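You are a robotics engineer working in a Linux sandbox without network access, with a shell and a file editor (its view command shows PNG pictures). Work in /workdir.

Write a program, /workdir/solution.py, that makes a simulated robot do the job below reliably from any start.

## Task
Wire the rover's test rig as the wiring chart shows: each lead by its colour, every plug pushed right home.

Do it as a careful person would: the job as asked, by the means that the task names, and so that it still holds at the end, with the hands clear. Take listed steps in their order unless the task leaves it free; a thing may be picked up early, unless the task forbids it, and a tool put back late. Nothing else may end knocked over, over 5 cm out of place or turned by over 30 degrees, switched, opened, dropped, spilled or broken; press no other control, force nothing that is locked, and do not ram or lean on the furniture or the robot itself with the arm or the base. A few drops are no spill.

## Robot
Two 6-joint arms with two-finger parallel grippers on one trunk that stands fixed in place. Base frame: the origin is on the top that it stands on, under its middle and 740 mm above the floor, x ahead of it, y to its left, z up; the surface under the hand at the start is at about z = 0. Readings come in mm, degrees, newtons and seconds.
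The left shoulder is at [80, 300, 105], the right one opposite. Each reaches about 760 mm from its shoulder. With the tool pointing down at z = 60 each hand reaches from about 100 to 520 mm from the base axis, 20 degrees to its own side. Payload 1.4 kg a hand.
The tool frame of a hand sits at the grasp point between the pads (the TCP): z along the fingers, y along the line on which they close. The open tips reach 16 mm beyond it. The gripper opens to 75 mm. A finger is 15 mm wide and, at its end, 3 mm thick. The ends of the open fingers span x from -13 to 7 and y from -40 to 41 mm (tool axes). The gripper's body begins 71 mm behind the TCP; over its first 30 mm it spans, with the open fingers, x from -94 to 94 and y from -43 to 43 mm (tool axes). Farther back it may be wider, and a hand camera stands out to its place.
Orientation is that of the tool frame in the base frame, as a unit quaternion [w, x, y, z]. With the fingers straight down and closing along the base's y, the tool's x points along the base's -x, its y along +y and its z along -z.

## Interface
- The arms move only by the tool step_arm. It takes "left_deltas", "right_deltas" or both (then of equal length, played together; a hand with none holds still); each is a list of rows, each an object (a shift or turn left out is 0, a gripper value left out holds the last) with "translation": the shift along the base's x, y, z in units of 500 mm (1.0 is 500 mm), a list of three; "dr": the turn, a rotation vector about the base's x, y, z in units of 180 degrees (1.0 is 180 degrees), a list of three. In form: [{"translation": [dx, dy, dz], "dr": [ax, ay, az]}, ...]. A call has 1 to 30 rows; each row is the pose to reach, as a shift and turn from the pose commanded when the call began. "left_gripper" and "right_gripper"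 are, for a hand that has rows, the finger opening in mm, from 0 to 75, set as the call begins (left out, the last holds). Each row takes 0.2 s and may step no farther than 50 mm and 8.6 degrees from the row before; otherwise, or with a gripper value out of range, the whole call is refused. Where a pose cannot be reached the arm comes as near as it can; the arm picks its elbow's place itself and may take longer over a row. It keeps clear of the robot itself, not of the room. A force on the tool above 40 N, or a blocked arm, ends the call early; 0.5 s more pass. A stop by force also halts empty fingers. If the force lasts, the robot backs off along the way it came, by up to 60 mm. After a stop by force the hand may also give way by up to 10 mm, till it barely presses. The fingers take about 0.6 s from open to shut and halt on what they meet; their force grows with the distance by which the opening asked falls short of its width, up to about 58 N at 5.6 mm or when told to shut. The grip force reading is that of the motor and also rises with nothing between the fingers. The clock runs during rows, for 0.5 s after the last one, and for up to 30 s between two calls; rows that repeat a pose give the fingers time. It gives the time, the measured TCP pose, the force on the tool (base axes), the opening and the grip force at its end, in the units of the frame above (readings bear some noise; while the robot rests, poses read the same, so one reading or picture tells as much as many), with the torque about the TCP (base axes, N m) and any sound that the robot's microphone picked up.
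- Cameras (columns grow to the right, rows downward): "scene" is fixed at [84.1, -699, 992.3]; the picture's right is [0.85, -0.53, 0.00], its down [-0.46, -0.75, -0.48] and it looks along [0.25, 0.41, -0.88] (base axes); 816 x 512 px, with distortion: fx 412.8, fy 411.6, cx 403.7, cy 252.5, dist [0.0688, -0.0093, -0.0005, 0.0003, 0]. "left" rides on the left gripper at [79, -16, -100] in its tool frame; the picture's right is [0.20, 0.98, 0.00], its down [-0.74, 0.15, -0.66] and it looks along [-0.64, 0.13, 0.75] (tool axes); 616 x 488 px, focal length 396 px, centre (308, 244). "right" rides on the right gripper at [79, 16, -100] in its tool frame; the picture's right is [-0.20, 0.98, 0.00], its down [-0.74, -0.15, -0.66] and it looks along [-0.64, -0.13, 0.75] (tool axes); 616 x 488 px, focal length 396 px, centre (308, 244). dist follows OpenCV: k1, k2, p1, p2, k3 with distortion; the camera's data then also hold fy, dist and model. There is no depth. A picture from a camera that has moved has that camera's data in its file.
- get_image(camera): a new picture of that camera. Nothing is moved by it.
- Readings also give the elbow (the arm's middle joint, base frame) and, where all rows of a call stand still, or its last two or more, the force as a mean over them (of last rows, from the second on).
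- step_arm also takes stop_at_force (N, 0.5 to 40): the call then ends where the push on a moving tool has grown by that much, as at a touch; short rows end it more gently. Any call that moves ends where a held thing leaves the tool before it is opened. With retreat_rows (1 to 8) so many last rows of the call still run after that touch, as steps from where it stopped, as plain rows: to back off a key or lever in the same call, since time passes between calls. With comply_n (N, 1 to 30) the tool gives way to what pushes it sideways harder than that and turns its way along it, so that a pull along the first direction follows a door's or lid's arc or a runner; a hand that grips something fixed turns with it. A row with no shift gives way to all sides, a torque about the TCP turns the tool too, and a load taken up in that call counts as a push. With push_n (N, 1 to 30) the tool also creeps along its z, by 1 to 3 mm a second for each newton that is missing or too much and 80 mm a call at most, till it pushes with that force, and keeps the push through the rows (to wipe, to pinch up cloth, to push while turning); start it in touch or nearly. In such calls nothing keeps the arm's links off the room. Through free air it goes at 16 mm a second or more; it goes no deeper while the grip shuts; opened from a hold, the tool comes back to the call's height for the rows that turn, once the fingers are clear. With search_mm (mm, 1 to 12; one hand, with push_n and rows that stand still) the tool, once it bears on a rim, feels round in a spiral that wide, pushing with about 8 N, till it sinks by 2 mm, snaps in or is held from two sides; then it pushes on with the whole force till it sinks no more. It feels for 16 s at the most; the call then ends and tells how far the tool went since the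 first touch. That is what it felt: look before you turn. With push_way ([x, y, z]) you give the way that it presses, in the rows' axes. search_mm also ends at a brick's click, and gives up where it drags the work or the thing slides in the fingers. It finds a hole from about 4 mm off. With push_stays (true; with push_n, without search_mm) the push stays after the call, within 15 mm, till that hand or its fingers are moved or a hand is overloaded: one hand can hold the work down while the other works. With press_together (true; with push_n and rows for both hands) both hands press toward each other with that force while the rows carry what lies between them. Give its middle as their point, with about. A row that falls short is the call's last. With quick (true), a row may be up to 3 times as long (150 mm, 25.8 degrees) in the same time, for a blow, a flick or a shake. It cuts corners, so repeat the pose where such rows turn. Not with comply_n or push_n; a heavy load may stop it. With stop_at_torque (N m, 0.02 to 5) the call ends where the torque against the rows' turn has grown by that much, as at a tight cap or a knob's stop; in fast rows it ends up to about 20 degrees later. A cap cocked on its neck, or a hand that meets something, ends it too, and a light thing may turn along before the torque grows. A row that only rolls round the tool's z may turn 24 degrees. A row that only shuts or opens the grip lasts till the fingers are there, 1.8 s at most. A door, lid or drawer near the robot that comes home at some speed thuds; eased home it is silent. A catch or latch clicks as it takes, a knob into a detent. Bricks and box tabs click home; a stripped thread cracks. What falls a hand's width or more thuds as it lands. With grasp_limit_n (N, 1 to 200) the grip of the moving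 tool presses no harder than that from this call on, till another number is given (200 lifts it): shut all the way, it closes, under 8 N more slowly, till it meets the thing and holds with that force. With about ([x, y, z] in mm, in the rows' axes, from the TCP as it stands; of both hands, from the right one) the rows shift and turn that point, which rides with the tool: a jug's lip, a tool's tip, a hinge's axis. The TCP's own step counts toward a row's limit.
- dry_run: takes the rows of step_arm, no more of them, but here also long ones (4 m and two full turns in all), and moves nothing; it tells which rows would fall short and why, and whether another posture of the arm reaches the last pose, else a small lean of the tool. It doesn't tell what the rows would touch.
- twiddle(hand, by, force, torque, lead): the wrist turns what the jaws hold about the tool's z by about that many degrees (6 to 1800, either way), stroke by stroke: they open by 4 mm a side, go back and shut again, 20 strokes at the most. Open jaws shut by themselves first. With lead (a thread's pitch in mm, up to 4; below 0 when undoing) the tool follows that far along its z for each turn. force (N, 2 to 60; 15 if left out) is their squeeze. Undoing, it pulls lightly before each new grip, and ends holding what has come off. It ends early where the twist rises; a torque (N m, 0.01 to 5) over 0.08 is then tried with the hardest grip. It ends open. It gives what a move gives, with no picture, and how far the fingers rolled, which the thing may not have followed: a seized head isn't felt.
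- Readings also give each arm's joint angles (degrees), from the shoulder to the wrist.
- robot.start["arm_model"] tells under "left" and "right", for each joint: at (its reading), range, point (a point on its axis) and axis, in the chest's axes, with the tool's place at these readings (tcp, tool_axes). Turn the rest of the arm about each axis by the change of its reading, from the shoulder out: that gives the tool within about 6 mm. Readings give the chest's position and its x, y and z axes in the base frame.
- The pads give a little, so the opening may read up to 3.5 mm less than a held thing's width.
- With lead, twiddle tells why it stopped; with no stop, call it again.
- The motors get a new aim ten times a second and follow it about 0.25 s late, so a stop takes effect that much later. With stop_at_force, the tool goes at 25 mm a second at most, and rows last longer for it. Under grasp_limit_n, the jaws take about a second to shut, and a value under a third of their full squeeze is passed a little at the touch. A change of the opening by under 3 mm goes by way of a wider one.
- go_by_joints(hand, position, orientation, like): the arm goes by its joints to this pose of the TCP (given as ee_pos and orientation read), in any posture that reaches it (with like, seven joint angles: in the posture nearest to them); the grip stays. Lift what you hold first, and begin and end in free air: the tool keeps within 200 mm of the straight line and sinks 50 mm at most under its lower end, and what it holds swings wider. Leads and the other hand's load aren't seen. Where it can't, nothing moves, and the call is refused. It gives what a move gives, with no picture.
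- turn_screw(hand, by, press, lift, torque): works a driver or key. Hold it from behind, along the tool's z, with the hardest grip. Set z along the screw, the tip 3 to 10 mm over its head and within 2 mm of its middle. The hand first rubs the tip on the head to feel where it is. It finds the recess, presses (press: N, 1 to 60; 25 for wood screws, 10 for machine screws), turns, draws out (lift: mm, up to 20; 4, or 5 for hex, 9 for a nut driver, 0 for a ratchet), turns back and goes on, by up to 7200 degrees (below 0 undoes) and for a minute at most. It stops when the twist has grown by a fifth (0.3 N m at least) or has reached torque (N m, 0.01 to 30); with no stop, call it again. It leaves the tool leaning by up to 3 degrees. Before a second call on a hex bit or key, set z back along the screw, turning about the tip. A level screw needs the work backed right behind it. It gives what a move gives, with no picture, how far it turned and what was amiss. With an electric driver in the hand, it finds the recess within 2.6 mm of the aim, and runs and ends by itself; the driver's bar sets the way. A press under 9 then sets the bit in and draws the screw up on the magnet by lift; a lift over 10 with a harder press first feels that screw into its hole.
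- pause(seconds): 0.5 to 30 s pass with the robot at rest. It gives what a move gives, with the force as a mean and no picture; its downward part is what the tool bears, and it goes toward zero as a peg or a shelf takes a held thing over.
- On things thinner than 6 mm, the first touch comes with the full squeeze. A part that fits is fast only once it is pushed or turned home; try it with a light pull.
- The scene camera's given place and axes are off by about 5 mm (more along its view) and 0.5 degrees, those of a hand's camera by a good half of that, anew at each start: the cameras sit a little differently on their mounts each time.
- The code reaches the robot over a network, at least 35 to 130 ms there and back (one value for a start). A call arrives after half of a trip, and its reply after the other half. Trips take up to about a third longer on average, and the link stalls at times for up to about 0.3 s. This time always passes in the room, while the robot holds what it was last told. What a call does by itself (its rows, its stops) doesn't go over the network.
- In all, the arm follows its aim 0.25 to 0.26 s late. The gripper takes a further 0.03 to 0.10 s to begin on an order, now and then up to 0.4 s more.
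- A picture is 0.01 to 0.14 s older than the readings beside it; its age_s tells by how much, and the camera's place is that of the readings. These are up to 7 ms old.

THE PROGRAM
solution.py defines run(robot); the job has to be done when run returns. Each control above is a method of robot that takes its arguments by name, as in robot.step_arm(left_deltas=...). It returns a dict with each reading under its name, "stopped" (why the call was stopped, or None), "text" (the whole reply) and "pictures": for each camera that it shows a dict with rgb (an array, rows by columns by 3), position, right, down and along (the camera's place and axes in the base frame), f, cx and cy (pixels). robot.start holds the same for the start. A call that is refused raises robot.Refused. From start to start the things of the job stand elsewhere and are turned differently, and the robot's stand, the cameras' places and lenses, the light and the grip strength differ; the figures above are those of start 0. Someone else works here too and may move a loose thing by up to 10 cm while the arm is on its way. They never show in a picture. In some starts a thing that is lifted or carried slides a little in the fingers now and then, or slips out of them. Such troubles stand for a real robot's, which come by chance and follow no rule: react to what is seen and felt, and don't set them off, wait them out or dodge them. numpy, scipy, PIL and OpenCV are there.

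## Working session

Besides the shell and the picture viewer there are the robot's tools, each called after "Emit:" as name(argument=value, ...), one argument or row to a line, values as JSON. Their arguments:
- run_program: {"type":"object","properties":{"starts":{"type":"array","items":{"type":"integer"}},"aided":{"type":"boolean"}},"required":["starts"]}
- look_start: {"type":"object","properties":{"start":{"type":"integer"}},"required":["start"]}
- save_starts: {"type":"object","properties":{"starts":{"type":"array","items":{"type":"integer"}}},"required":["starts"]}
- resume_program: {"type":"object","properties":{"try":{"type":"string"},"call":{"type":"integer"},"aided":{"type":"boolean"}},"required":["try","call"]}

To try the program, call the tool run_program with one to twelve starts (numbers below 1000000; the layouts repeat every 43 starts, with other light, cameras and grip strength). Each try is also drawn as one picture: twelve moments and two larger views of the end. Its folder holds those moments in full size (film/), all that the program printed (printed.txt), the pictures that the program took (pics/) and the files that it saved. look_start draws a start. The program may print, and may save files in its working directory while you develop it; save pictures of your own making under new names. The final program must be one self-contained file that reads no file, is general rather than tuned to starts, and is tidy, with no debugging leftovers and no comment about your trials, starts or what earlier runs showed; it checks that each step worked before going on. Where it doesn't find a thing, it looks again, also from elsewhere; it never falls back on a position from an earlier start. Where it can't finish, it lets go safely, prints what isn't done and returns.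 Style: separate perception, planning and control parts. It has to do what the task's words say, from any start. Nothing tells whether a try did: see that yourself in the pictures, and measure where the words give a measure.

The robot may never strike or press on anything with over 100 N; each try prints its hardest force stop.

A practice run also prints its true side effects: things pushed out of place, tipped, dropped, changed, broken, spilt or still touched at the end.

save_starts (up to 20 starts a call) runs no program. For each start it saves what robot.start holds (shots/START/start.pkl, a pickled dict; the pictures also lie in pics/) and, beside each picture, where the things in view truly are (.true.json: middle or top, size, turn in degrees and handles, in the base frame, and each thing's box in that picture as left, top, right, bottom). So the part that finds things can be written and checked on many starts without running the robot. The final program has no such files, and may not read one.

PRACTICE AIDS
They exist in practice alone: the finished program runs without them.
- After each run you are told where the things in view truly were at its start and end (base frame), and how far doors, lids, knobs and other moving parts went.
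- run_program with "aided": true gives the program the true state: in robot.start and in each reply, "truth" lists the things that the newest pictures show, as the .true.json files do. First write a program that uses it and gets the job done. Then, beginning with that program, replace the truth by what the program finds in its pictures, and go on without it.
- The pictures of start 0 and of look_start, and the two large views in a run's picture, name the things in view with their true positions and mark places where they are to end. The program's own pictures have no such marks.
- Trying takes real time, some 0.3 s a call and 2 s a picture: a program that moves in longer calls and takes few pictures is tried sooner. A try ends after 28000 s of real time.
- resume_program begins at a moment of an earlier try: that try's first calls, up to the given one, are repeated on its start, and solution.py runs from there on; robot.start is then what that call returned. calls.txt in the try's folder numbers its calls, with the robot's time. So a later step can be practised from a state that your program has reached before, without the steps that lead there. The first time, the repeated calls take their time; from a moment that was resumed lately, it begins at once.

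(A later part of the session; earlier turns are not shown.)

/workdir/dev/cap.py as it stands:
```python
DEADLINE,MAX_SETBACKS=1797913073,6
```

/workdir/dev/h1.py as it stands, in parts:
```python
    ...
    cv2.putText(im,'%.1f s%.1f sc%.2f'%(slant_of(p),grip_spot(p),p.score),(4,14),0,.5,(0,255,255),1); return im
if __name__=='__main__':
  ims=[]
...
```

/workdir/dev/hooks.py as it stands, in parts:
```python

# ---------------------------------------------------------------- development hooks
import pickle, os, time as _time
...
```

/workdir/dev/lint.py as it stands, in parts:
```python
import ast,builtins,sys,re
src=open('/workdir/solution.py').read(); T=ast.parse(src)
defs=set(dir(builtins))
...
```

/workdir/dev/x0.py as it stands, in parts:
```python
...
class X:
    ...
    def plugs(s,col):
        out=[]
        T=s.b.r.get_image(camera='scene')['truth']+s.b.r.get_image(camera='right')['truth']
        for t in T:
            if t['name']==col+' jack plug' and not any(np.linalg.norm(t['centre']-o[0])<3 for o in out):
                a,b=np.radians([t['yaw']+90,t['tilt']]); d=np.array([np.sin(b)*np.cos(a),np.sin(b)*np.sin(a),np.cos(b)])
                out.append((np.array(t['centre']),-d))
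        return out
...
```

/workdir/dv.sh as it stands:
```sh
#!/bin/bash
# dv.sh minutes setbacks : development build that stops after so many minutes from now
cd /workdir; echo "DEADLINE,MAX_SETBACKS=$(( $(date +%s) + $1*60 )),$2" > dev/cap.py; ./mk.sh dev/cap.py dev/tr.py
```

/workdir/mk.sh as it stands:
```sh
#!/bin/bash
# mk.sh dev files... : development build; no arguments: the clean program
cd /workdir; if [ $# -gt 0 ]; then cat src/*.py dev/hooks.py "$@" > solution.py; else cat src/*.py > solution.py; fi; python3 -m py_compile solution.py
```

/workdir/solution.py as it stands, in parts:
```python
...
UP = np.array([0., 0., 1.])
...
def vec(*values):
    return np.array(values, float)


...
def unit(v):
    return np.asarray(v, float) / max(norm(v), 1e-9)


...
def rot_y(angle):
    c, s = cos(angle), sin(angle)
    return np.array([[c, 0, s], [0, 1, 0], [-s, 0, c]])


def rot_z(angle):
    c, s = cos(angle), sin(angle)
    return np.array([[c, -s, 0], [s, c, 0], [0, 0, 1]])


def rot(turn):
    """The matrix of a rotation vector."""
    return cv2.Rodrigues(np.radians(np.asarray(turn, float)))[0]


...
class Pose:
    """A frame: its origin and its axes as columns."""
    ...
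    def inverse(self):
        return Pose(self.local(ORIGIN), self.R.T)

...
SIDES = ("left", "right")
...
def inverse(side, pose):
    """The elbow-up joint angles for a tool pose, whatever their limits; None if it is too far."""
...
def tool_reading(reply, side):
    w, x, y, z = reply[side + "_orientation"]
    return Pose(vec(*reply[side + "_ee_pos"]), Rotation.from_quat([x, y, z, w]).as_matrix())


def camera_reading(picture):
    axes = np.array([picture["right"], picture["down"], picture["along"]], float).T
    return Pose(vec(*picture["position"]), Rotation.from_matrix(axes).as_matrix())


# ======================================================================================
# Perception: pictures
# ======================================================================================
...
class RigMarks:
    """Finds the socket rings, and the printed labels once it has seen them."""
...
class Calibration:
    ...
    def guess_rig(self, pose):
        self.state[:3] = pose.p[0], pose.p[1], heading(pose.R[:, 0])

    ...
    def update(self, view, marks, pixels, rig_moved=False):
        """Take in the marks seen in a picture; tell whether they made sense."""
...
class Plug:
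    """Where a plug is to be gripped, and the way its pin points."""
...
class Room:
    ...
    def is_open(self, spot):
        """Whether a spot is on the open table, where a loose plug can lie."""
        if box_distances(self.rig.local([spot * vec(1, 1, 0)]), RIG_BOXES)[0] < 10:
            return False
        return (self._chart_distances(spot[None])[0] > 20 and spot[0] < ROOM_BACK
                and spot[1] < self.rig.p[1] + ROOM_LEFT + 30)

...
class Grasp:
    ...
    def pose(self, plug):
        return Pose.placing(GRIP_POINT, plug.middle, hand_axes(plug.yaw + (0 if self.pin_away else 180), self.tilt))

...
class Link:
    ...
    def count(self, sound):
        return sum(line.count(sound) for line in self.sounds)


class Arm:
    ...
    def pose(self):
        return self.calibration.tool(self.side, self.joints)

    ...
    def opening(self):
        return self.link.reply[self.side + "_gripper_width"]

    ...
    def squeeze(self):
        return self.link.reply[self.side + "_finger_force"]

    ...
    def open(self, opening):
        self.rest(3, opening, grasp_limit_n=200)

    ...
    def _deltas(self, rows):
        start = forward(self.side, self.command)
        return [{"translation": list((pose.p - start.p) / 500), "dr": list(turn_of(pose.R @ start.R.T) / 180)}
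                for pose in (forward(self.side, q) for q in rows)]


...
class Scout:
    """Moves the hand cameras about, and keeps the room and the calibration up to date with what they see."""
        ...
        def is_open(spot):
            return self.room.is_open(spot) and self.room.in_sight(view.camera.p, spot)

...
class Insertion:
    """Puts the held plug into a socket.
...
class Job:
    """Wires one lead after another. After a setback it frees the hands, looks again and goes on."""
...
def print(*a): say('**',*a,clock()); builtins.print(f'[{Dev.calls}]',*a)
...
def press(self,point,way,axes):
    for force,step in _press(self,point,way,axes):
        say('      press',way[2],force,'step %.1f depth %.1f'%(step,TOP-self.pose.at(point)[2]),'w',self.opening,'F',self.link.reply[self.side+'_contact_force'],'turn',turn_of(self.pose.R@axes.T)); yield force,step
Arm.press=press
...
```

```bash
cd /workdir; rm -rf runs/041_*; cat >> dev/hooks.py <<'E'
def after(cls,name,fn):
    f=getattr(cls,name)
    def g(self,*a,**k):
        r=f(self,*a,**k); fn(self,r,*a); return r
    setattr(cls,name,g)
E
cat > dev/smoke.py <<'E'
# smoke.py seed : runs solution.py against a fake robot with random outcomes, to catch exceptions
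import sys,os,pickle,random,numpy as np,glob
os.makedirs('/tmp/smoke',exist_ok=True); src=open('/workdir/solution.py').read(); start=pickle.load(open('/workdir/shots/0/start.pkl','rb')); os.chdir('/tmp/smoke')
G={'__name__':'sol'}; import types; m=types.ModuleType('sol'); sys.modules['sol']=m; G=m.__dict__
head,_,tail=src.partition('# ---------------------------------------------------------------- development hooks')
exec(compile(head,'solution.py','exec'),G); globals().update({k:v for k,v in G.items() if not k.startswith('__')})
R=random.Random(int(sys.argv[1])); P=float(sys.argv[2]) if len(sys.argv)>2 else .1
class Fake:
    class Refused(Exception): pass
    def __init__(s):
        s.start=start; s.pose={k:tool_reading(start,k) for k in SIDES}; s.w=dict(left=75,right=75); s.f=0; s.t=0
        s.mount={k:s.pose[k].inverse()@camera_reading(start['pictures'][k]) for k in SIDES}
    def reply(s,text=''):
        d=dict(time=s.t,text=text,stopped='force' if R.random()<P/60 and s.t>9 else None)
        for k in SIDES:
            x,y,z,w=Rotation.from_matrix(s.pose[k].R).as_quat(); d.update({k+'_ee_pos':list(s.pose[k].p),k+'_orientation':[w,x,y,z],k+'_gripper_width':s.w[k],k+'_finger_force':s.f,k+'_contact_force':[0,0,0]})
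        return d
    def go_by_joints(s,**a): return s.reply()
    def step_arm(s,**a):
        for k in SIDES:
            if k+'_deltas' in a:
                r=a[k+'_deltas'][-1]; s.t+=.5+.2*len(a[k+'_deltas']); s.pose[k]=Pose(s.pose[k].p+np.array(r['translation'])*500,rot(np.array(r['dr'])*180)@s.pose[k].R)
                if k+'_gripper' in a: s.w[k]=a[k+'_gripper'] or (11 if R.random()>P/2 else 0)
        s.f=5 if a.get('grasp_limit_n')==1 else s.f
        return s.reply(R.choice(['heard: snap']*10+['']*10+['heard: pop']*(R.random()<.02)))
    def get_image(s,camera):
        c=s.pose[camera]@s.mount[camera]; return dict(text='',pictures={camera:dict(start['pictures'][camera],position=c.p,right=c.R[:,0],down=c.R[:,1],along=c.R[:,2])})
LEADS=dict(green=((201,-521),(507,-543)),red=((360,-459),(650,-558)),white=((306,152),(610,119)),yellow=((135,84),(429,170)),blue=((301,274),(606,262)))
def find_plugs(view,colour,is_open,tethered):
    job=JOB[0]; is_open(vec(300,0,6))
    if R.random()<P: return []
    if tethered: return [job.layouts[colour].free_end]
    if job.room.plugs[colour]: return job.room.plugs[colour]
    a,b=[vec(*p,6) for p in LEADS[colour]]; return [Plug(colour,a,unit(a-b),.8),Plug(colour,b,unit(b-a),.8)]
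JOB=[]; ji=Job.__init__
def init(s,r): JOB.append(s); ji(s,r)
Job.__init__=init
def take(s,view,reach,least):
    s.calibration.guess_rig(Pose(vec(260,-190,0),rot_z(-80))); return R.random()>P
Scout._take_marks=take; RigMarks.learn=lambda *a:None
G.update(find_plugs=find_plugs,measure_mount=lambda v:v.mount,find_chart=lambda v,g:g,read_chart=lambda v,c:dict(green=(3,6),white=(2,8),yellow=(0,7),red=(1,5),blue=(4,9)),
  fit_plug=lambda v,p,t:p,fit_held=lambda v,c,p,d,s=0:Plug(c,vec(5,0,10),rot_y(15)@UP,.3 if R.random()<P/2 else .8),standing_gap=lambda *a:R.choice([None,2.]) if R.random()<P*2 else 0.)
low=Insertion._lower
def lower(s,tip,floor):
    low(s,tip,floor+6); return R.random()<.4
Insertion._lower=lower
if tail: exec(compile('\n'*head.count('\n')+tail,'solution.py','exec'),G); G['MAX_SETBACKS']=99; G['pickle']=types.SimpleNamespace(dump=lambda *a:0)
f=Fake(); G['run'](f); print('END',f.t)
E
./dv.sh 95 6; (timeout 500 python3 dev/smoke.py 1 0.1 2>&1 | tail -25) & (timeout 500 python3 dev/smoke.py 2 0.03 2>&1 | tail -12); wait
```

```text
[115] Trying again: the green plug is not where it was seen.
[384] Trying again: the white plug is not where it was seen.
[611] Trying again: the right arm was stopped: force.
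[711] Trying again: the red plug is not where it was seen.
[743] Trying again: the fingers did not close on the red plug alone.
[945] Trying again: the blue plug is not where it was seen.
[1151] Every lead is wired as the chart shows.
END 1454.4000000000028
[339] Trying again: the white plug sits badly in the fingers.
[616] Trying again: the fingers did not close on the yellow plug alone.
[814] Trying again: the red plug would not go into socket LEFT MOTOR.
[1250] Trying again: the blue plug would not go into socket E.
[1392] Trying again: the blue plug would not go into socket E.
[1482] Every lead is wired as the chart shows.
END 1877.0000000000093
```

```bash
cd /workdir; (timeout 550 python3 dev/smoke.py 3 0.25 2>&1 | tail -12 | cut -c1-150); grep -c "unplug\|push_again" /tmp/smoke/log.txt; tail -2 /tmp/smoke/log.txt; ./dv.sh 95 6
```

```text
[1885] Trying again: the blue plug sits badly in the fingers.
[1897] Trying again: the blue plug is not where it was seen.
[1946] Trying again: the blue plug sits badly in the fingers.
[1998] Trying again: the yellow plug slipped out of the fingers.
[2048] Trying again: the right arm was stopped: force.
[2114] Trying again: the yellow plug sits badly in the fingers.
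[2219] Trying again: the yellow plug is not where it was seen.
[2297] Trying again: the right arm was stopped: force.
[2309] Trying again: the yellow plug is not where it was seen.
[2315] Trying again: socket A could not be made out.
[2391] Not done, since there were too many setbacks. Still to be wired: yellow, blue.
END 3120.7999999999984
10
[2392]    ! heard: snap
[2394]    ! heard: snap
```

Emit:
run_program(
  starts=[0,1,2,3,4,5,6,7,8,9,10,11],
  aided=true,
)

```text
start 0: the program ran to its end; ended at 973 s after 618 calls; force stops 0; side effects: none; picture: runs/042_start0/film.png
truly, at the start (base frame, mm): yellow patch lead middle [283.0, 127.0, 3.0]; yellow jack plug middle [135.0, 84.0, 6.0], turned -74.0 degrees; yellow jack plug middle [429.0, 170.0, 6.0], turned -74.0 degrees; red patch lead middle [505.0, -508.0, 3.0]; red jack plug middle [360.0, -459.0, 6.0], turned -109.0 degrees; red jack plug middle [650.0, -558.0, 6.0], turned -109.0 degrees; white patch lead middle [458.0, 131.0, 3.0]; white jack plug middle [306.0, 152.0, 6.0], turned -100.0 degrees; white jack plug middle [610.0, 119.0, 6.0], turned -93.0 degrees; green patch lead middle [354.0, -533.0, 3.0]; green jack plug middle [201.0, -521.0, 6.0], turned -94.0 degrees; green jack plug middle [507.0, -543.0, 6.0], turned -94.0 degrees; blue patch lead middle [453.0, 267.0, 3.0]; blue jack plug middle [301.0, 274.0, 6.0], turned -92.0 degrees; blue jack plug middle [606.0, 262.0, 6.0], turned -92.0 degrees; test rig middle [316.0, -171.0, 22.0], turned -71.0 degrees
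truly, at the end (base frame, mm): yellow patch lead middle [284.0, 130.0, 3.0]; yellow jack plug middle [138.0, 84.0, 6.0], turned -73.0 degrees; red patch lead middle [505.0, -509.0, 3.0]; red jack plug middle [360.0, -460.0, 6.0], turned -109.0 degrees; red jack plug middle [650.0, -559.0, 6.0], turned -109.0 degrees; white patch lead middle [283.0, -187.0, 86.0]; white jack plug middle [259.0, -190.0, 51.0], turned 135.0 degrees; white jack plug middle [358.0, -226.0, 51.0], turned -75.0 degrees; green patch lead middle [204.0, -268.0, 44.0]; green jack plug middle [197.0, -388.0, 6.0], turned -169.0 degrees; green jack plug middle [271.0, -224.0, 51.0], turned -67.0 degrees; blue patch lead middle [453.0, 267.0, 3.0]; blue jack plug middle [301.0, 274.0, 6.0], turned -92.0 degrees; blue jack plug middle [606.0, 262.0, 6.0], turned -92.0 degrees; test rig middle [316.0, -171.0, 22.0], turned -71.0 degrees; wiring chart middle [605.0, -249.0, 133.0], turned -85.0 degrees
[200] Trying again: there is no room to swivel the green plug.
[222] Trying again: there is no room to swivel the green plug.
[245] Trying again: there is no room to swivel the green plug.
[523] Trying again: the fingers did not close on the white plug alone.
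[605] Trying again: the yellow plug lies out of reach.
[615] Trying again: the yellow plug lies out of reach.
[617] Not done, since dev cap. Still to be wired: yellow, red, blue, green.

start 1: the program ran to its end; ended at 651 s after 418 calls; force stops 1, the hardest at 45 N; side effects: none; picture: runs/042_start1/film.png
truly, at the start (base frame, mm): yellow patch lead middle [280.0, 660.0, 4.0]; yellow jack plug middle [129.0, 680.0, 6.0], turned -101.0 degrees; yellow jack plug middle [432.0, 648.0, 6.0], turned -101.0 degrees; red patch lead middle [410.0, -141.0, 3.0]; red jack plug middle [258.0, -153.0, 6.0], turned -86.0 degrees; red jack plug middle [563.0, -130.0, 6.0], turned -86.0 degrees; white patch lead middle [305.0, 664.0, 3.0]; white jack plug middle [165.0, 724.0, 6.0], turned -105.0 degrees; white jack plug middle [442.0, 598.0, 6.0], turned -110.0 degrees; green patch lead middle [483.0, -250.0, 3.0]; green jack plug middle [631.0, -213.0, 6.0], turned -76.0 degrees; blue patch lead middle [466.0, 541.0, 3.0]; blue jack plug middle [319.0, 585.0, 6.0], turned -106.0 degrees; blue jack plug middle [613.0, 499.0, 6.0], turned -106.0 degrees
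truly, at the end (base frame, mm): yellow patch lead middle [331.0, 648.0, 5.0]; yellow jack plug middle [483.0, 655.0, 6.0], turned 99.0 degrees; red patch lead middle [410.0, -138.0, 3.0]; red jack plug middle [259.0, -162.0, 6.0], turned -83.0 degrees; red jack plug middle [562.0, -129.0, 6.0], turned -94.0 degrees; white patch lead middle [270.0, 81.0, 65.0]; white jack plug middle [286.0, -15.0, 8.0], turned -67.0 degrees; white jack plug middle [337.0, 102.0, 52.0], turned -102.0 degrees; green patch lead middle [371.0, 316.0, 42.0]; green jack plug middle [448.0, 421.0, 6.0], turned 126.0 degrees; green jack plug middle [379.0, 227.0, 51.0], turned -95.0 degrees; blue patch lead middle [466.0, 541.0, 3.0]; blue jack plug middle [319.0, 585.0, 6.0], turned -106.0 degrees; blue jack plug middle [613.0, 499.0, 6.0], turned -106.0 degrees; test rig middle [337.0, 172.0, 22.0], turned -108.0 degrees; wiring chart middle [605.0, 164.0, 133.0], turned -91.0 degrees
[154] Trying again: there is no room to swivel the green plug.
[176] Trying again: there is no room to swivel the green plug.
[200] Trying again: there is no room to swivel the green plug.
[274] Trying again: there is no room to swivel the green plug.
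[297] Trying again: there is no room to swivel the green plug.
[412] Trying again: the left arm was stopped: stopped in row 2 (left hand): the force on the tool passed its limit at 45 N (the readings are from after the stop); the commanded pose is now the measured one.
[417] Not done, since dev cap. Still to be wired: white, yellow, red, blue, green.

start 2: the program ran to its end; ended at 629 s after 398 calls; force stops 0; side effects: none; picture: runs/042_start2/film.png
truly, at the start (base frame, mm): yellow patch lead middle [314.0, 153.0, 3.0]; yellow jack plug middle [163.0, 178.0, 6.0], turned -99.0 degrees; yellow jack plug middle [465.0, 129.0, 6.0], turned -99.0 degrees; red patch lead middle [483.0, -635.0, 3.0]; red jack plug middle [331.0, -619.0, 6.0], turned -96.0 degrees; red jack plug middle [635.0, -652.0, 6.0], turned -96.0 degrees; white patch lead middle [453.0, 229.0, 3.0]; white jack plug middle [301.0, 216.0, 6.0], turned -85.0 degrees; white jack plug middle [605.0, 243.0, 6.0], turned -85.0 degrees; green patch lead middle [398.0, -607.0, 3.0]; green jack plug middle [255.0, -661.0, 6.0], turned -69.0 degrees; green jack plug middle [541.0, -552.0, 6.0], turned -69.0 degrees; blue patch lead middle [353.0, 322.0, 3.0]; blue jack plug middle [207.0, 368.0, 6.0], turned -108.0 degrees; blue jack plug middle [499.0, 276.0, 6.0], turned -108.0 degrees; test rig middle [328.0, -199.0, 22.0], turned -100.0 degrees
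truly, at the end (base frame, mm): yellow patch lead middle [313.0, 151.0, 3.0]; yellow jack plug middle [162.0, 176.0, 6.0], turned -100.0 degrees; yellow jack plug middle [464.0, 127.0, 6.0], turned -98.0 degrees; red patch lead middle [470.0, -620.0, 3.0]; red jack plug middle [318.0, -612.0, 6.0], turned -89.0 degrees; red jack plug middle [621.0, -644.0, 6.0], turned -104.0 degrees; white patch lead middle [197.0, -157.0, 48.0]; white jack plug middle [269.0, -189.0, 51.0], turned 127.0 degrees; green patch lead middle [294.0, -185.0, 92.0]; green jack plug middle [263.0, -224.0, 51.0], turned 72.0 degrees; green jack plug middle [361.0, -138.0, 51.0], turned -19.0 degrees; blue patch lead middle [353.0, 322.0, 3.0]; blue jack plug middle [207.0, 368.0, 6.0], turned -108.0 degrees; blue jack plug middle [499.0, 276.0, 6.0], turned -108.0 degrees; test rig middle [328.0, -199.0, 22.0], turned -100.0 degrees; wiring chart middle [588.0, -181.0, 133.0], turned -94.0 degrees
[177] Trying again: neither arm reaches the white lead.
[203] Trying again: the white plug is not where it was seen.
[305] Trying again: the white plug is not where it was seen.
[311] Trying again: the white plug is not where it was seen.
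[317] Trying again: the white plug is not where it was seen.
[388] Trying again: the fingers did not close on the yellow plug alone.
[397] Not done, since dev cap. Still to be wired: yellow, red, blue, white.

start 3: the program ran to its end; ended at 711 s after 451 calls; force stops 1, the hardest at 40 N; side effects: none; picture: runs/042_start3/film.png
truly, at the start (base frame, mm): yellow patch lead middle [374.0, 198.0, 3.0]; yellow jack plug middle [221.0, 194.0, 6.0], turned -88.0 degrees; yellow jack plug middle [527.0, 203.0, 6.0], turned -88.0 degrees; red patch lead middle [271.0, -514.0, 3.0]; red jack plug middle [124.0, -555.0, 6.0], turned -75.0 degrees; red jack plug middle [419.0, -475.0, 6.0], turned -76.0 degrees; white patch lead middle [371.0, 159.0, 3.0]; white jack plug middle [524.0, 167.0, 6.0], turned -87.0 degrees; green patch lead middle [477.0, -505.0, 3.0]; green jack plug middle [346.0, -577.0, 6.0], turned -49.0 degrees; green jack plug middle [625.0, -476.0, 6.0], turned -85.0 degrees; blue patch lead middle [274.0, 252.0, 3.0]; blue jack plug middle [133.0, 194.0, 6.0], turned -67.0 degrees; blue jack plug middle [415.0, 313.0, 6.0], turned -67.0 degrees; test rig middle [316.0, -122.0, 22.0], turned -99.0 degrees
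truly, at the end (base frame, mm): yellow patch lead middle [327.0, 121.0, 3.0]; yellow jack plug middle [461.0, 183.0, 6.0], turned -59.0 degrees; red patch lead middle [271.0, -514.0, 3.0]; red jack plug middle [124.0, -555.0, 6.0], turned -75.0 degrees; red jack plug middle [419.0, -475.0, 6.0], turned -76.0 degrees; white patch lead middle [285.0, -179.0, 119.0]; white jack plug middle [256.0, -113.0, 51.0], turned 73.0 degrees; white jack plug middle [327.0, -190.0, 55.0], turned -53.0 degrees; green patch lead middle [317.0, -146.0, 65.0]; green jack plug middle [251.0, -149.0, 51.0], turned 93.0 degrees; green jack plug middle [347.0, -61.0, 51.0], turned -55.0 degrees; blue patch lead middle [274.0, 252.0, 3.0]; blue jack plug middle [133.0, 194.0, 6.0], turned -67.0 degrees; blue jack plug middle [415.0, 313.0, 6.0], turned -67.0 degrees; test rig middle [316.0, -122.0, 22.0], turned -99.0 degrees; wiring chart middle [617.0, -134.0, 133.0], turned -87.0 degrees
[198] Trying again: the white plug is not where it was seen.
[399] Trying again: the right arm was stopped: stopped in row 3 (right hand): the force on the tool passed its limit at 40 N (the readings are from after the stop); the commanded pose is now the measured one.
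[423] Trying again: there is no room to lay the yellow lead out.
[429] Trying again: there is no room to lay the yellow lead out.
[438] Trying again: there is no room to lay the yellow lead out.
[448] Trying again: there is no room to lay the yellow lead out.
[450] Not done, since dev cap. Still to be wired: yellow, red, blue.

start 4: the program ran to its end; ended at 1992 s after 1234 calls; force stops 0; side effects: none; picture: runs/042_start4/film.png
truly, at the start (base frame, mm): yellow patch lead middle [337.0, 111.0, 3.0]; yellow jack plug middle [192.0, 157.0, 6.0], turned -106.0 degrees; yellow jack plug middle [485.0, 71.0, 6.0], turned -102.0 degrees; red patch lead middle [439.0, -668.0, 3.0]; red jack plug middle [295.0, -615.0, 6.0], turned -109.0 degrees; red jack plug middle [582.0, -721.0, 6.0], turned -110.0 degrees; white patch lead middle [354.0, 105.0, 4.0]; white jack plug middle [205.0, 70.0, 6.0], turned -77.0 degrees; white jack plug middle [502.0, 143.0, 6.0], turned -76.0 degrees; green patch lead middle [436.0, -654.0, 4.0]; green jack plug middle [293.0, -708.0, 6.0], turned -69.0 degrees; green jack plug middle [578.0, -598.0, 6.0], turned -69.0 degrees; blue patch lead middle [434.0, 288.0, 3.0]; blue jack plug middle [281.0, 300.0, 6.0], turned -94.0 degrees; blue jack plug middle [586.0, 276.0, 6.0], turned -94.0 degrees; test rig middle [312.0, -210.0, 22.0], turned -78.0 degrees
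truly, at the end (base frame, mm): yellow patch lead middle [299.0, -208.0, 91.0]; yellow jack plug middle [334.0, -205.0, 51.0], turned 74.0 degrees; yellow jack plug middle [238.0, -152.0, 51.0], turned -66.0 degrees; red patch lead middle [277.0, -167.0, 91.0]; red jack plug middle [246.0, -188.0, 51.0], turned 91.0 degrees; red jack plug middle [306.0, -76.0, 51.0], turned -63.0 degrees; white patch lead middle [289.0, -228.0, 74.0]; white jack plug middle [348.0, -270.0, 51.0], turned 87.0 degrees; white jack plug middle [254.0, -223.0, 51.0], turned -66.0 degrees; green patch lead middle [278.0, -177.0, 68.0]; green jack plug middle [320.0, -141.0, 51.0], turned 92.0 degrees; green jack plug middle [261.0, -258.0, 51.0], turned -75.0 degrees; blue patch lead middle [299.0, -282.0, 88.0]; blue jack plug middle [362.0, -334.0, 51.0], turned 109.0 degrees; blue jack plug middle [269.0, -293.0, 51.0], turned -70.0 degrees; test rig middle [312.0, -210.0, 22.0], turned -78.0 degrees
[245] Trying again: there is no room to swivel the green plug.
[266] Trying again: there is no room to swivel the green plug.
[382] Trying again: the white plug is not where it was seen.
[1233] Every lead is wired as the chart shows.

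start 5: the program ran to its end; ended at 364 s after 219 calls; force stops 1, the hardest at 40 N; side effects: none; picture: runs/042_start5/film.png
truly, at the start (base frame, mm): yellow patch lead middle [406.0, 119.0, 3.0]; yellow jack plug middle [255.0, 146.0, 6.0], turned -100.0 degrees; yellow jack plug middle [557.0, 94.0, 6.0], turned -100.0 degrees; red patch lead middle [520.0, -623.0, 3.0]; red jack plug middle [369.0, -600.0, 6.0], turned -99.0 degrees; red jack plug middle [671.0, -647.0, 6.0], turned -99.0 degrees; white patch lead middle [285.0, 140.0, 3.0]; white jack plug middle [137.0, 102.0, 6.0], turned -75.0 degrees; white jack plug middle [432.0, 181.0, 6.0], turned -75.0 degrees; green patch lead middle [431.0, -572.0, 3.0]; green jack plug middle [285.0, -525.0, 6.0], turned -108.0 degrees; green jack plug middle [577.0, -618.0, 6.0], turned -108.0 degrees; blue patch lead middle [338.0, 280.0, 3.0]; blue jack plug middle [185.0, 275.0, 6.0], turned -88.0 degrees; blue jack plug middle [491.0, 285.0, 6.0], turned -88.0 degrees; test rig middle [360.0, -236.0, 22.0], turned -84.0 degrees
truly, at the end (base frame, mm): yellow patch lead middle [406.0, 119.0, 3.0]; red patch lead middle [531.0, -669.0, 4.0]; red jack plug middle [387.0, -627.0, 6.0], turned 63.0 degrees; red jack plug middle [680.0, -660.0, 6.0], turned 103.0 degrees; white patch lead middle [285.0, 140.0, 3.0]; white jack plug middle [137.0, 102.0, 6.0], turned -75.0 degrees; green patch lead middle [198.0, -368.0, 4.0]; green jack plug middle [99.0, -430.0, 6.0], turned 155.0 degrees; green jack plug middle [225.0, -433.0, 6.0], turned -59.0 degrees; blue patch lead middle [338.0, 280.0, 3.0]; blue jack plug middle [185.0, 275.0, 6.0], turned -88.0 degrees; test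 rig middle [360.0, -236.0, 22.0], turned -84.0 degrees; wiring chart middle [604.0, -186.0, 133.0], turned -88.0 degrees
[53] Trying again: the right arm was stopped: stopped in row 4 (right hand): the force on the tool passed its limit at 40 N (the readings are from after the stop); the commanded pose is now the measured one.
[75] Trying again: the fingers did not close on the green plug alone.
[86] Trying again: the green plug is not where it was seen.
[94] Trying again: the green plug is not where it was seen.
[140] Trying again: the green plug sits badly in the fingers.
[210] Trying again: the green plug sits badly in the fingers.
[218] Not done, since dev cap. Still to be wired: green, white, yellow, red, blue.

start 6: the program ran to its end; ended at 1946 s after 1201 calls; force stops 0; side effects: none; picture: runs/042_start6/film.png
truly, at the start (base frame, mm): yellow patch lead middle [259.0, 650.0, 3.0]; yellow jack plug middle [106.0, 655.0, 6.0], turned -91.0 degrees; yellow jack plug middle [412.0, 647.0, 6.0], turned -91.0 degrees; red patch lead middle [257.0, -160.0, 3.0]; red jack plug middle [109.0, -168.0, 6.0], turned -72.0 degrees; red jack plug middle [397.0, -212.0, 6.0], turned -120.0 degrees; white patch lead middle [418.0, 490.0, 3.0]; white jack plug middle [275.0, 543.0, 6.0], turned -110.0 degrees; white jack plug middle [562.0, 438.0, 6.0], turned -110.0 degrees; green patch lead middle [294.0, -208.0, 5.0]; green jack plug middle [412.0, -117.0, 6.0], turned -48.0 degrees; blue patch lead middle [412.0, 665.0, 3.0]; blue jack plug middle [268.0, 717.0, 6.0], turned -110.0 degrees; blue jack plug middle [556.0, 614.0, 6.0], turned -110.0 degrees
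truly, at the end (base frame, mm): yellow patch lead middle [297.0, 163.0, 86.0]; yellow jack plug middle [262.0, 225.0, 51.0], turned 69.0 degrees; yellow jack plug middle [351.0, 161.0, 51.0], turned 7.0 degrees; red patch lead middle [290.0, 218.0, 83.0]; red jack plug middle [265.0, 189.0, 51.0], turned 48.0 degrees; red jack plug middle [337.0, 292.0, 51.0], turned -61.0 degrees; white patch lead middle [301.0, 131.0, 73.0]; white jack plug middle [357.0, 96.0, 51.0], turned 113.0 degrees; white jack plug middle [269.0, 153.0, 51.0], turned -95.0 degrees; green patch lead middle [323.0, 147.0, 65.0]; green jack plug middle [273.0, 117.0, 51.0], turned 82.0 degrees; green jack plug middle [344.0, 227.0, 52.0], turned -30.0 degrees; blue patch lead middle [412.0, 665.0, 3.0]; blue jack plug middle [268.0, 717.0, 6.0], turned -110.0 degrees; blue jack plug middle [556.0, 614.0, 6.0], turned -110.0 degrees; test rig middle [329.0, 159.0, 22.0], turned -84.0 degrees
[1161] Trying again: neither arm reaches the blue lead.
[1174] Trying again: neither arm reaches the blue lead.
[1180] Trying again: neither arm reaches the blue lead.
[1186] Trying again: neither arm reaches the blue lead.
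[1192] Trying again: neither arm reaches the blue lead.
[1198] Trying again: neither arm reaches the blue lead.
[1200] Not done, since dev cap. Still to be wired: blue.

start 7: the program ran to its end; ended at 694 s after 414 calls; force stops 0; side effects: none; picture: runs/042_start7/film.png
truly, at the start (base frame, mm): yellow patch lead middle [507.0, 186.0, 3.0]; yellow jack plug middle [365.0, 237.0, 6.0], turned -120.0 degrees; red patch lead middle [300.0, -644.0, 3.0]; red jack plug middle [147.0, -643.0, 6.0], turned -90.0 degrees; red jack plug middle [453.0, -646.0, 6.0], turned -90.0 degrees; white patch lead middle [350.0, 172.0, 3.0]; white jack plug middle [198.0, 188.0, 6.0], turned -96.0 degrees; white jack plug middle [503.0, 158.0, 6.0], turned -96.0 degrees; green patch lead middle [426.0, -530.0, 3.0]; green jack plug middle [279.0, -486.0, 6.0], turned -106.0 degrees; green jack plug middle [573.0, -572.0, 6.0], turned -106.0 degrees; blue patch lead middle [448.0, 308.0, 3.0]; blue jack plug middle [301.0, 265.0, 6.0], turned -74.0 degrees; blue jack plug middle [595.0, 352.0, 6.0], turned -74.0 degrees; test rig middle [308.0, -226.0, 22.0], turned -79.0 degrees
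truly, at the end (base frame, mm): yellow patch lead middle [507.0, 186.0, 3.0]; yellow jack plug middle [365.0, 237.0, 6.0], turned -120.0 degrees; red patch lead middle [300.0, -644.0, 3.0]; red jack plug middle [147.0, -643.0, 6.0], turned -90.0 degrees; red jack plug middle [453.0, -646.0, 6.0], turned -90.0 degrees; white patch lead middle [350.0, 172.0, 3.0]; white jack plug middle [198.0, 188.0, 6.0], turned -96.0 degrees; white jack plug middle [503.0, 158.0, 6.0], turned -96.0 degrees; green patch lead middle [293.0, -505.0, 4.0]; green jack plug middle [437.0, -527.0, 6.0], turned -87.0 degrees; green jack plug middle [231.0, -425.0, 6.0], turned -52.0 degrees; blue jack plug middle [301.0, 265.0, 6.0], turned -74.0 degrees; test rig middle [307.0, -225.0, 22.0], turned -79.0 degrees; wiring chart middle [583.0, -181.0, 133.0], turned -86.0 degrees
[248] Trying again: there is no room to swivel the green plug.
[271] Trying again: there is no room to swivel the green plug.
[293] Trying again: there is no room to swivel the green plug.
[372] Trying again: the right arm was stopped: out of reach.
[400] Trying again: the white plug is not where it was seen.
[410] Trying again: the white plug is not where it was seen.
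[413] Not done, since dev cap. Still to be wired: white, yellow, red, blue, green.

start 8: the program ran to its end; ended at 55 s after 35 calls; force stops 0; side effects: none; picture: runs/042_start8/film.png
truly, at the start (base frame, mm): yellow patch lead middle [285.0, 669.0, 3.0]; yellow jack plug middle [134.0, 692.0, 6.0], turned -98.0 degrees; yellow jack plug middle [437.0, 648.0, 6.0], turned -98.0 degrees; red patch lead middle [266.0, -181.0, 3.0]; red jack plug middle [116.0, -153.0, 6.0], turned -101.0 degrees; red jack plug middle [417.0, -205.0, 6.0], turned -98.0 degrees; white patch lead middle [488.0, 515.0, 3.0]; white jack plug middle [336.0, 531.0, 6.0], turned -90.0 degrees; white jack plug middle [636.0, 479.0, 6.0], turned -105.0 degrees; green patch lead middle [348.0, -234.0, 3.0]; green jack plug middle [498.0, -205.0, 6.0], turned -76.0 degrees; blue patch lead middle [317.0, 562.0, 3.0]; blue jack plug middle [166.0, 541.0, 6.0], turned -82.0 degrees; blue jack plug middle [469.0, 584.0, 6.0], turned -82.0 degrees; test rig middle [301.0, 211.0, 22.0], turned -78.0 degrees
truly, at the end (base frame, mm): yellow patch lead middle [285.0, 669.0, 3.0]; yellow jack plug middle [134.0, 692.0, 6.0], turned -98.0 degrees; yellow jack plug middle [437.0, 648.0, 6.0], turned -98.0 degrees; red patch lead middle [266.0, -181.0, 3.0]; red jack plug middle [116.0, -153.0, 6.0], turned -101.0 degrees; red jack plug middle [417.0, -205.0, 6.0], turned -98.0 degrees; white patch lead middle [488.0, 515.0, 3.0]; white jack plug middle [336.0, 531.0, 6.0], turned -90.0 degrees; green patch lead middle [348.0, -234.0, 3.0]; green jack plug middle [498.0, -205.0, 6.0], turned -76.0 degrees; blue patch lead middle [317.0, 562.0, 3.0]; blue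 jack plug middle [469.0, 584.0, 6.0], turned -82.0 degrees; test rig middle [301.0, 211.0, 22.0], turned -78.0 degrees; wiring chart middle [591.0, 189.0, 133.0], turned -86.0 degrees
[34] Not done, since the chart could not be read. Still to be wired: red, green, blue, yellow, white.

start 9: the program ran to its end; ended at 86 s after 56 calls; force stops 0; side effects: none; picture: runs/042_start9/film.png
truly, at the start (base frame, mm): yellow patch lead middle [507.0, 136.0, 3.0]; yellow jack plug middle [361.0, 184.0, 6.0], turned -108.0 degrees; red patch lead middle [411.0, -562.0, 3.0]; red jack plug middle [265.0, -607.0, 6.0], turned -73.0 degrees; red jack plug middle [558.0, -519.0, 6.0], turned -73.0 degrees; white patch lead middle [323.0, 129.0, 3.0]; white jack plug middle [170.0, 133.0, 6.0], turned -91.0 degrees; white jack plug middle [476.0, 127.0, 6.0], turned -91.0 degrees; green patch lead middle [328.0, -633.0, 3.0]; green jack plug middle [182.0, -677.0, 6.0], turned -73.0 degrees; green jack plug middle [475.0, -588.0, 6.0], turned -73.0 degrees; blue patch lead middle [273.0, 231.0, 3.0]; blue jack plug middle [123.0, 205.0, 6.0], turned -80.0 degrees; blue jack plug middle [424.0, 257.0, 6.0], turned -80.0 degrees; test rig middle [331.0, -187.0, 22.0], turned -110.0 degrees; wiring chart middle [604.0, -183.0, 133.0], turned -89.0 degrees
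truly, at the end (base frame, mm): yellow patch lead middle [507.0, 136.0, 3.0]; yellow jack plug middle [361.0, 184.0, 6.0], turned -108.0 degrees; red patch lead middle [411.0, -562.0, 3.0]; red jack plug middle [265.0, -607.0, 6.0], turned -73.0 degrees; red jack plug middle [558.0, -519.0, 6.0], turned -73.0 degrees; white patch lead middle [323.0, 129.0, 3.0]; white jack plug middle [170.0, 133.0, 6.0], turned -91.0 degrees; white jack plug middle [476.0, 127.0, 6.0], turned -91.0 degrees; green patch lead middle [328.0, -633.0, 3.0]; green jack plug middle [182.0, -677.0, 6.0], turned -73.0 degrees; green jack plug middle [475.0, -588.0, 6.0], turned -73.0 degrees; blue patch lead middle [273.0, 231.0, 3.0]; blue jack plug middle [123.0, 205.0, 6.0], turned -80.0 degrees; test rig middle [331.0, -187.0, 22.0], turned -110.0 degrees; wiring chart middle [604.0, -183.0, 133.0], turned -89.0 degrees
[55] Not done, since the chart could not be read. Still to be wired: red, green, blue, yellow, white.

start 10: the program ran to its end; ended at 959 s after 635 calls; force stops 1, the hardest at 44 N; side effects: none; picture: runs/042_start10/film.png
truly, at the start (base frame, mm): yellow patch lead middle [510.0, 195.0, 3.0]; yellow jack plug middle [661.0, 218.0, 6.0], turned -82.0 degrees; red patch lead middle [447.0, -655.0, 4.0]; red jack plug middle [305.0, -708.0, 6.0], turned -77.0 degrees; red jack plug middle [589.0, -598.0, 6.0], turned -74.0 degrees; white patch lead middle [306.0, 221.0, 3.0]; white jack plug middle [153.0, 223.0, 6.0], turned -90.0 degrees; white jack plug middle [459.0, 220.0, 6.0], turned -90.0 degrees; green patch lead middle [439.0, -634.0, 3.0]; green jack plug middle [287.0, -613.0, 6.0], turned -95.0 degrees; green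 jack plug middle [590.0, -651.0, 6.0], turned -90.0 degrees; blue patch lead middle [405.0, 292.0, 3.0]; blue jack plug middle [252.0, 297.0, 6.0], turned -92.0 degrees; blue jack plug middle [558.0, 288.0, 6.0], turned -92.0 degrees; test rig middle [321.0, -187.0, 22.0], turned -88.0 degrees; wiring chart middle [573.0, -173.0, 133.0], turned -99.0 degrees
truly, at the end (base frame, mm): yellow patch lead middle [219.0, -60.0, 45.0]; yellow jack plug middle [240.0, 71.0, 6.0], turned 158.0 degrees; yellow jack plug middle [259.0, -118.0, 51.0], turned -80.0 degrees; red patch lead middle [402.0, -534.0, 4.0]; red jack plug middle [361.0, -670.0, 6.0], turned -1.0 degrees; red jack plug middle [519.0, -462.0, 6.0], turned -81.0 degrees; white patch lead middle [285.0, -201.0, 85.0]; white jack plug middle [261.0, -189.0, 51.0], turned 31.0 degrees; white jack plug middle [345.0, -253.0, 51.0], turned -78.0 degrees; green patch lead middle [300.0, -187.0, 75.0]; green jack plug middle [262.0, -225.0, 51.0], turned 128.0 degrees; green jack plug middle [341.0, -121.0, 52.0], turned -89.0 degrees; blue patch lead middle [405.0, 292.0, 3.0]; blue jack plug middle [252.0, 297.0, 6.0], turned -92.0 degrees; blue jack plug middle [558.0, 288.0, 6.0], turned -92.0 degrees; test rig middle [321.0, -187.0, 22.0], turned -88.0 degrees
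[172] Trying again: the right arm was stopped: stopped in row 3 (right hand): the held thing left the tool; the commanded pose is now the measured one.
[202] Trying again: there is no room to swivel the green plug.
[564] Trying again: there is no room to swivel the yellow plug.
[587] Trying again: there is no room to swivel the yellow plug.
[609] Trying again: there is no room to swivel the yellow plug.
[629] Trying again: the right arm was stopped: stopped in row 2 (right hand): the force on the tool passed its limit at 44 N (the readings are from after the stop); the commanded pose is now the measured one.
[634] Not done, since dev cap. Still to be wired: yellow, red, blue.

start 11: the program ran to its end; ended at 541 s after 327 calls; force stops 0; side effects: none; picture: runs/042_start11/film.png
truly, at the start (base frame, mm): yellow patch lead middle [274.0, 168.0, 3.0]; yellow jack plug middle [426.0, 155.0, 6.0], turned -95.0 degrees; red patch lead middle [379.0, -622.0, 3.0]; red jack plug middle [226.0, -626.0, 6.0], turned -89.0 degrees; red jack plug middle [532.0, -619.0, 6.0], turned -89.0 degrees; white patch lead middle [488.0, 151.0, 3.0]; white jack plug middle [339.0, 186.0, 6.0], turned -103.0 degrees; green patch lead middle [398.0, -541.0, 3.0]; green jack plug middle [246.0, -524.0, 6.0], turned -96.0 degrees; green jack plug middle [550.0, -557.0, 6.0], turned -96.0 degrees; blue patch lead middle [338.0, 321.0, 3.0]; blue jack plug middle [490.0, 342.0, 6.0], turned -82.0 degrees; wiring chart middle [576.0, -235.0, 133.0], turned -83.0 degrees; test rig middle [304.0, -181.0, 22.0], turned -80.0 degrees
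truly, at the end (base frame, mm): yellow patch lead middle [274.0, 167.0, 3.0]; yellow jack plug middle [426.0, 155.0, 6.0], turned -95.0 degrees; red patch lead middle [379.0, -622.0, 3.0]; red jack plug middle [226.0, -626.0, 6.0], turned -89.0 degrees; red jack plug middle [532.0, -619.0, 6.0], turned -89.0 degrees; white patch lead middle [290.0, 64.0, 3.0]; white jack plug middle [143.0, 22.0, 6.0], turned -71.0 degrees; white jack plug middle [440.0, 94.0, 6.0], turned -80.0 degrees; green patch lead middle [253.0, -165.0, 111.0]; green jack plug middle [314.0, -112.0, 51.0], turned 73.0 degrees; green jack plug middle [251.0, -227.0, 51.0], turned -75.0 degrees; blue patch lead middle [338.0, 321.0, 3.0]; blue jack plug middle [186.0, 301.0, 6.0], turned -82.0 degrees; blue jack plug middle [490.0, 342.0, 6.0], turned -82.0 degrees; wiring chart middle [576.0, -235.0, 133.0], turned -83.0 degrees; test rig middle [304.0, -181.0, 22.0], turned -80.0 degrees
[284] Trying again: the white plug is not where it was seen.
[292] Trying again: the white plug is not where it was seen.
[300] Trying again: the white plug is not where it was seen.
[308] Trying again: the white plug is not where it was seen.
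[316] Trying again: the white plug is not where it was seen.
[324] Trying again: the white plug is not where it was seen.
[326] Not done, since dev cap. Still to be wired: yellow, red, blue, white.
```

```bash
cd /workdir; for s in 0 1 2 3 4 5 6 7 8 9 10 11; do echo "$s: $(grep -c PUSH runs/042_start$s/log.txt) $(tail -1 runs/042_start$s/log.txt | grep -o 't[0-9]* w.*') $(stat -c %y runs/042_start$s/log.txt | cut -c12-19)"; done; grep -h "PUSH\|gap \|AUDIT" runs/042_start*/log.txt | cut -c1-130 | awk '{$1="";print}' | head -100
```

```text
0: 7 t969 w1580 c98 03:18:47
1: 3 t648 w1011 c69 03:09:49
2: 4 t626 w1071 c74 03:10:48
3: 4 t708 w1282 c73 03:13:54
4: 11 t1989 w3520 c156 03:51:13
5: 0 t362 w531 c40 03:01:46
6: 13 t1943 w3693 c173 03:54:28
7: 3 t691 w1044 c77 03:09:30
8: 0 t52 w79 c16 02:53:21
9: 0 t83 w131 c22 02:54:40
10: 5 t955 w1623 c95 03:19:10
11: 3 t537 w873 c73 03:06:39
 PUSH True green D slant 3.9 s 16.1 x 6.2 y 0.1 sc 0.86 t177 w260 c23
 gap green None true g0.5
 gap green -0.25 true g0.5
 PUSH True green D slant 13.0 s 14.5 x 1.5 y 0.3 sc 0.69 t284 w426 c34
 gap green None true g0.5
 gap green 0.0 true g0.5
 PUSH True green D slant 11.2 s 14.5 x 1.2 y 0.3 sc 0.56 t477 w742 c57
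 gap green 0.5 true g0.5
 gap green -0.25 true g0.5
 PUSH True green D slant 10.8 s 14.8 x 4.0 y 0.4 sc 0.69 t590 w962 c66
 gap green None true g0.5
 gap green None true g0.5
 PUSH True green D slant 11.0 s 13.6 x -0.6 y 0.1 sc 0.66 t668 w1088 c74
 gap green None true g0.5
 PUSH True white LIGHT STRIP slant 4.2 s 14.2 x 7.9 y 0.4 sc 0.86 t800 w1309 c83
 gap white 0.75 true w0.5 g0.5
 PUSH True white C slant 1.1 s 12.1 x 7.9 y 0.4 sc 0.89 t931 w1534 c91
 gap white 0.25 true w0.5 w0.5 g0.5
 PUSH True green RANGE SENSOR slant 15.6 s 21.6 x 7.2 y -0.3 sc 0.86 t215 w328 c29
 gap green 0.0 true g0.5
 gap green -0.25 true g0.5
 PUSH True green RANGE SENSOR slant 11.0 s 15.1 x 1.0 y 0.1 sc 0.75 t399 w628 c47
 gap green 0.0 true g0.5
 PUSH True white LIGHT STRIP slant 4.4 s 16.0 x 7.0 y -0.1 sc 0.95 t589 w927 c62
 gap white 2.25 true w0.5 g0.5
 gap white -0.25 true w0.5 g0.5
 gap white -0.25 true w0.5 g0.5
 gap white None true w0.5 g0.5
 PUSH True green RANGE SENSOR slant 13.0 s 16.7 x 6.4 y 0.0 sc 0.90 t201 w321 c25
 gap green 0.0 true g0.5
 PUSH True green D slant 14.8 s 20.8 x 7.3 y -0.1 sc 0.91 t406 w686 c47
 gap green -0.5 true g0.5 g0.5
 PUSH True white LIGHT STRIP slant 2.3 s 15.8 x 7.9 y 0.4 sc 0.87 t546 w953 c56
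 gap white 1.75 true w0.5 g0.5 g1.5
 gap white 0.25 true w0.5 g0.5 g1.5
 gap white -0.25 true w0.5 g0.5 g1.5
 PUSH True white C slant 9.7 s 16.6 x 6.2 y 0.1 sc 0.91 t674 w1224 c68
 gap white -0.75 true w0.5 w0.5 g0.5 g1.5
 PUSH True yellow A slant -1.4 s 11.2 x 8.6 y 0.5 sc 0.87 t816 w1448 c77
 gap yellow 0.75 true y0.5 w0.5 w0.5 g0.5 g1.5
 gap yellow 0.0 true y0.5 w0.5 w0.5 g0.5 g1.5
 PUSH True green D slant -2.6 s 13.5 x 5.5 y -0.1 sc 0.76 t183 w281 c23
 gap green -0.5 true g10.5 g0.5
 gap green -0.5 true g10.5 g0.5
 PUSH True green D slant 10.5 s 15.2 x 1.9 y 0.1 sc 0.68 t258 w408 c32
 gap green 0.75 true g0.5
 PUSH True green RANGE SENSOR slant -1.2 s 9.9 x 4.6 y -0.1 sc 0.77 t407 w696 c48
 gap green -0.5 true g0.5 g0.5
 PUSH True green D slant 8.4 s 16.2 x 5.4 y 0.1 sc 0.80 t165 w249 c21
 gap green 0.0 true g0.5
 PUSH True green RANGE SENSOR slant 3.0 s 12.6 x 7.3 y 0.2 sc 0.90 t268 w416 c31
 gap green -0.5 true g0.5 g0.5
 PUSH True white C slant 12.5 s 15.5 x 7.4 y 0.3 sc 0.93 t464 w787 c52
 gap white 0.25 true w0.5 g0.5 g0.5
 gap white 0.0 true w0.5 g0.5 g0.5
 PUSH True white C slant 11.3 s 14.8 x 0.7 y 0.3 sc 0.83 t587 w1029 c70
 gap white -0.25 true w0.5 g0.5 g0.5
 PUSH True green D slant 12.6 s 15.8 x 8.7 y 0.2 sc 0.84 t185 w264 c21
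 gap green None true g0.5
 PUSH True green RANGE SENSOR slant 10.2 s 14.3 x 8.1 y 0.2 sc 0.89 t302 w493 c32
 gap green 0.0 true g0.5 g0.5
 PUSH True white C slant 14.8 s 15.6 x 9.5 y 0.2 sc 0.95 t470 w833 c49
 gap white 0.0 true w0.5 g0.5 g0.5
 PUSH True white LIGHT STRIP slant 15.0 s 14.8 x 10.3 y 0.1 sc 0.94 t573 w1079 c60
 gap white 3.25 true w0.5 w4.5 g0.5 g0.5
 gap white 3.25 true w0.5 w4.5 g0.5 g0.5
 gap white 2.25 true w0.5 w3.5 g0.5 g0.5
 gap white 2.5 true w0.5 w3.5 g0.5 g0.5
 PUSH True green D slant 2.2 s 12.5 x 8.1 y 0.2 sc 0.87 t195 w270 c22
 gap green 0.0 true g0.5
 gap green -0.25 true g0.5
 PUSH True green D slant 11.4 s 14.7 x 1.4 y 0.0 sc 0.73 t371 w550 c35
 gap green 0.0 true g0.5
 PUSH True green RANGE SENSOR slant 15.9 s 13.9 x 9.5 y 0.1 sc 0.90 t618 w988 c54
 gap green 0.0 true g0.5 g0.5
 PUSH True white LIGHT STRIP slant 15.4 s 13.6 x 11.8 y 0.3 sc 0.96 t844 w1335 c70
 gap white 0.25 true w0.5 g0.5 g0.5
 PUSH True white C slant 11.7 s 16.0 x 8.9 y 0.2 sc 1.00 t957 w1571 c78
 gap white -0.25 true w0.5 w0.5 g0.5 g0.5
 PUSH True yellow A slant 7.1 s 15.2 x 7.9 y 0.3 sc 0.90 t1166 w1957 c93
 gap yellow 0.5 true y0.5 w0.5 w0.5 g0.5 g0.5
 PUSH True yellow TILT SENSOR slant 10.4 s 16.4 x 7.8 y 0.1 sc 0.97 t1318 w2279 c105
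 gap yellow 2.75 true y0.5 y0.5 w0.5 w0.5 g0.5 g0.5
 gap yellow -0.25 true y0.5 y0.5 w0.5 w0.5 g0.5 g0.5
 gap yellow 0.0 true y0.5 y0.5 w0.5 w0.5 g0.5 g0.5
 PUSH True red LEFT MOTOR slant 7.4 s 13.6 x 8.7 y 0.3 sc 0.86 t1526 w2675 c118
 gap red 0.5 true y0.5 y0.5 r0.5 w0.5 w0.5 g0.5 g0.5
 PUSH True red B slant 11.0 s 18.2 x 6.6 y 0.1 sc 0.93 t1653 w2909 c128
 gap red -0.25 true y0.5 y0.5 r0.5 r0.5 w0.5 w0.5 g0.5 g0.5
 PUSH True blue RIGHT MOTOR slant 16.9 s 15.3 x 9.2 y 0.1 sc 0.88 t1848 w3228 c140
 gap blue 0.0 true y0.5 y0.5 r0.5 r0.5 w0.5 w0.5 g0.5 g0.5 b0.5
 PUSH True blue E slant 13.8 s 15.8 x 9.3 y 0.1 sc 0.87 t1964 w3481 c149
 gap blue -0.25 true y0.5 y0.5 r0.5 r0.5 w0.5 w0.5 g0.5 g0.5 b0.5 b0.5
 AUDIT {3: 0.0, 6: 0.0, 8: -1.5, 2: 0.0, 0: 0.375, 7: 0.625, 5: 0.25, 1: 0.25, 9: -0.25, 4: 0.0} true y0.5 y0.5 r0.5 r0.5 w0
 PUSH True green RANGE SENSOR slant 2.7 s 12.8 x 6.9 y 0.1 sc 0.74 t216 w302 c27
 gap green 0.0 true g0.5
 PUSH True green D slant 17.6 s 16.3 x 9.5 y 0.1 sc 0.73 t318 w547 c35
 gap green None true g0.5 g1.5
 PUSH True white LIGHT STRIP slant 13.8 s 14.0 x 11.3 y -0.2 sc 0.91 t475 w870 c46
 gap white 0.25 true w0.5 g1.5
```

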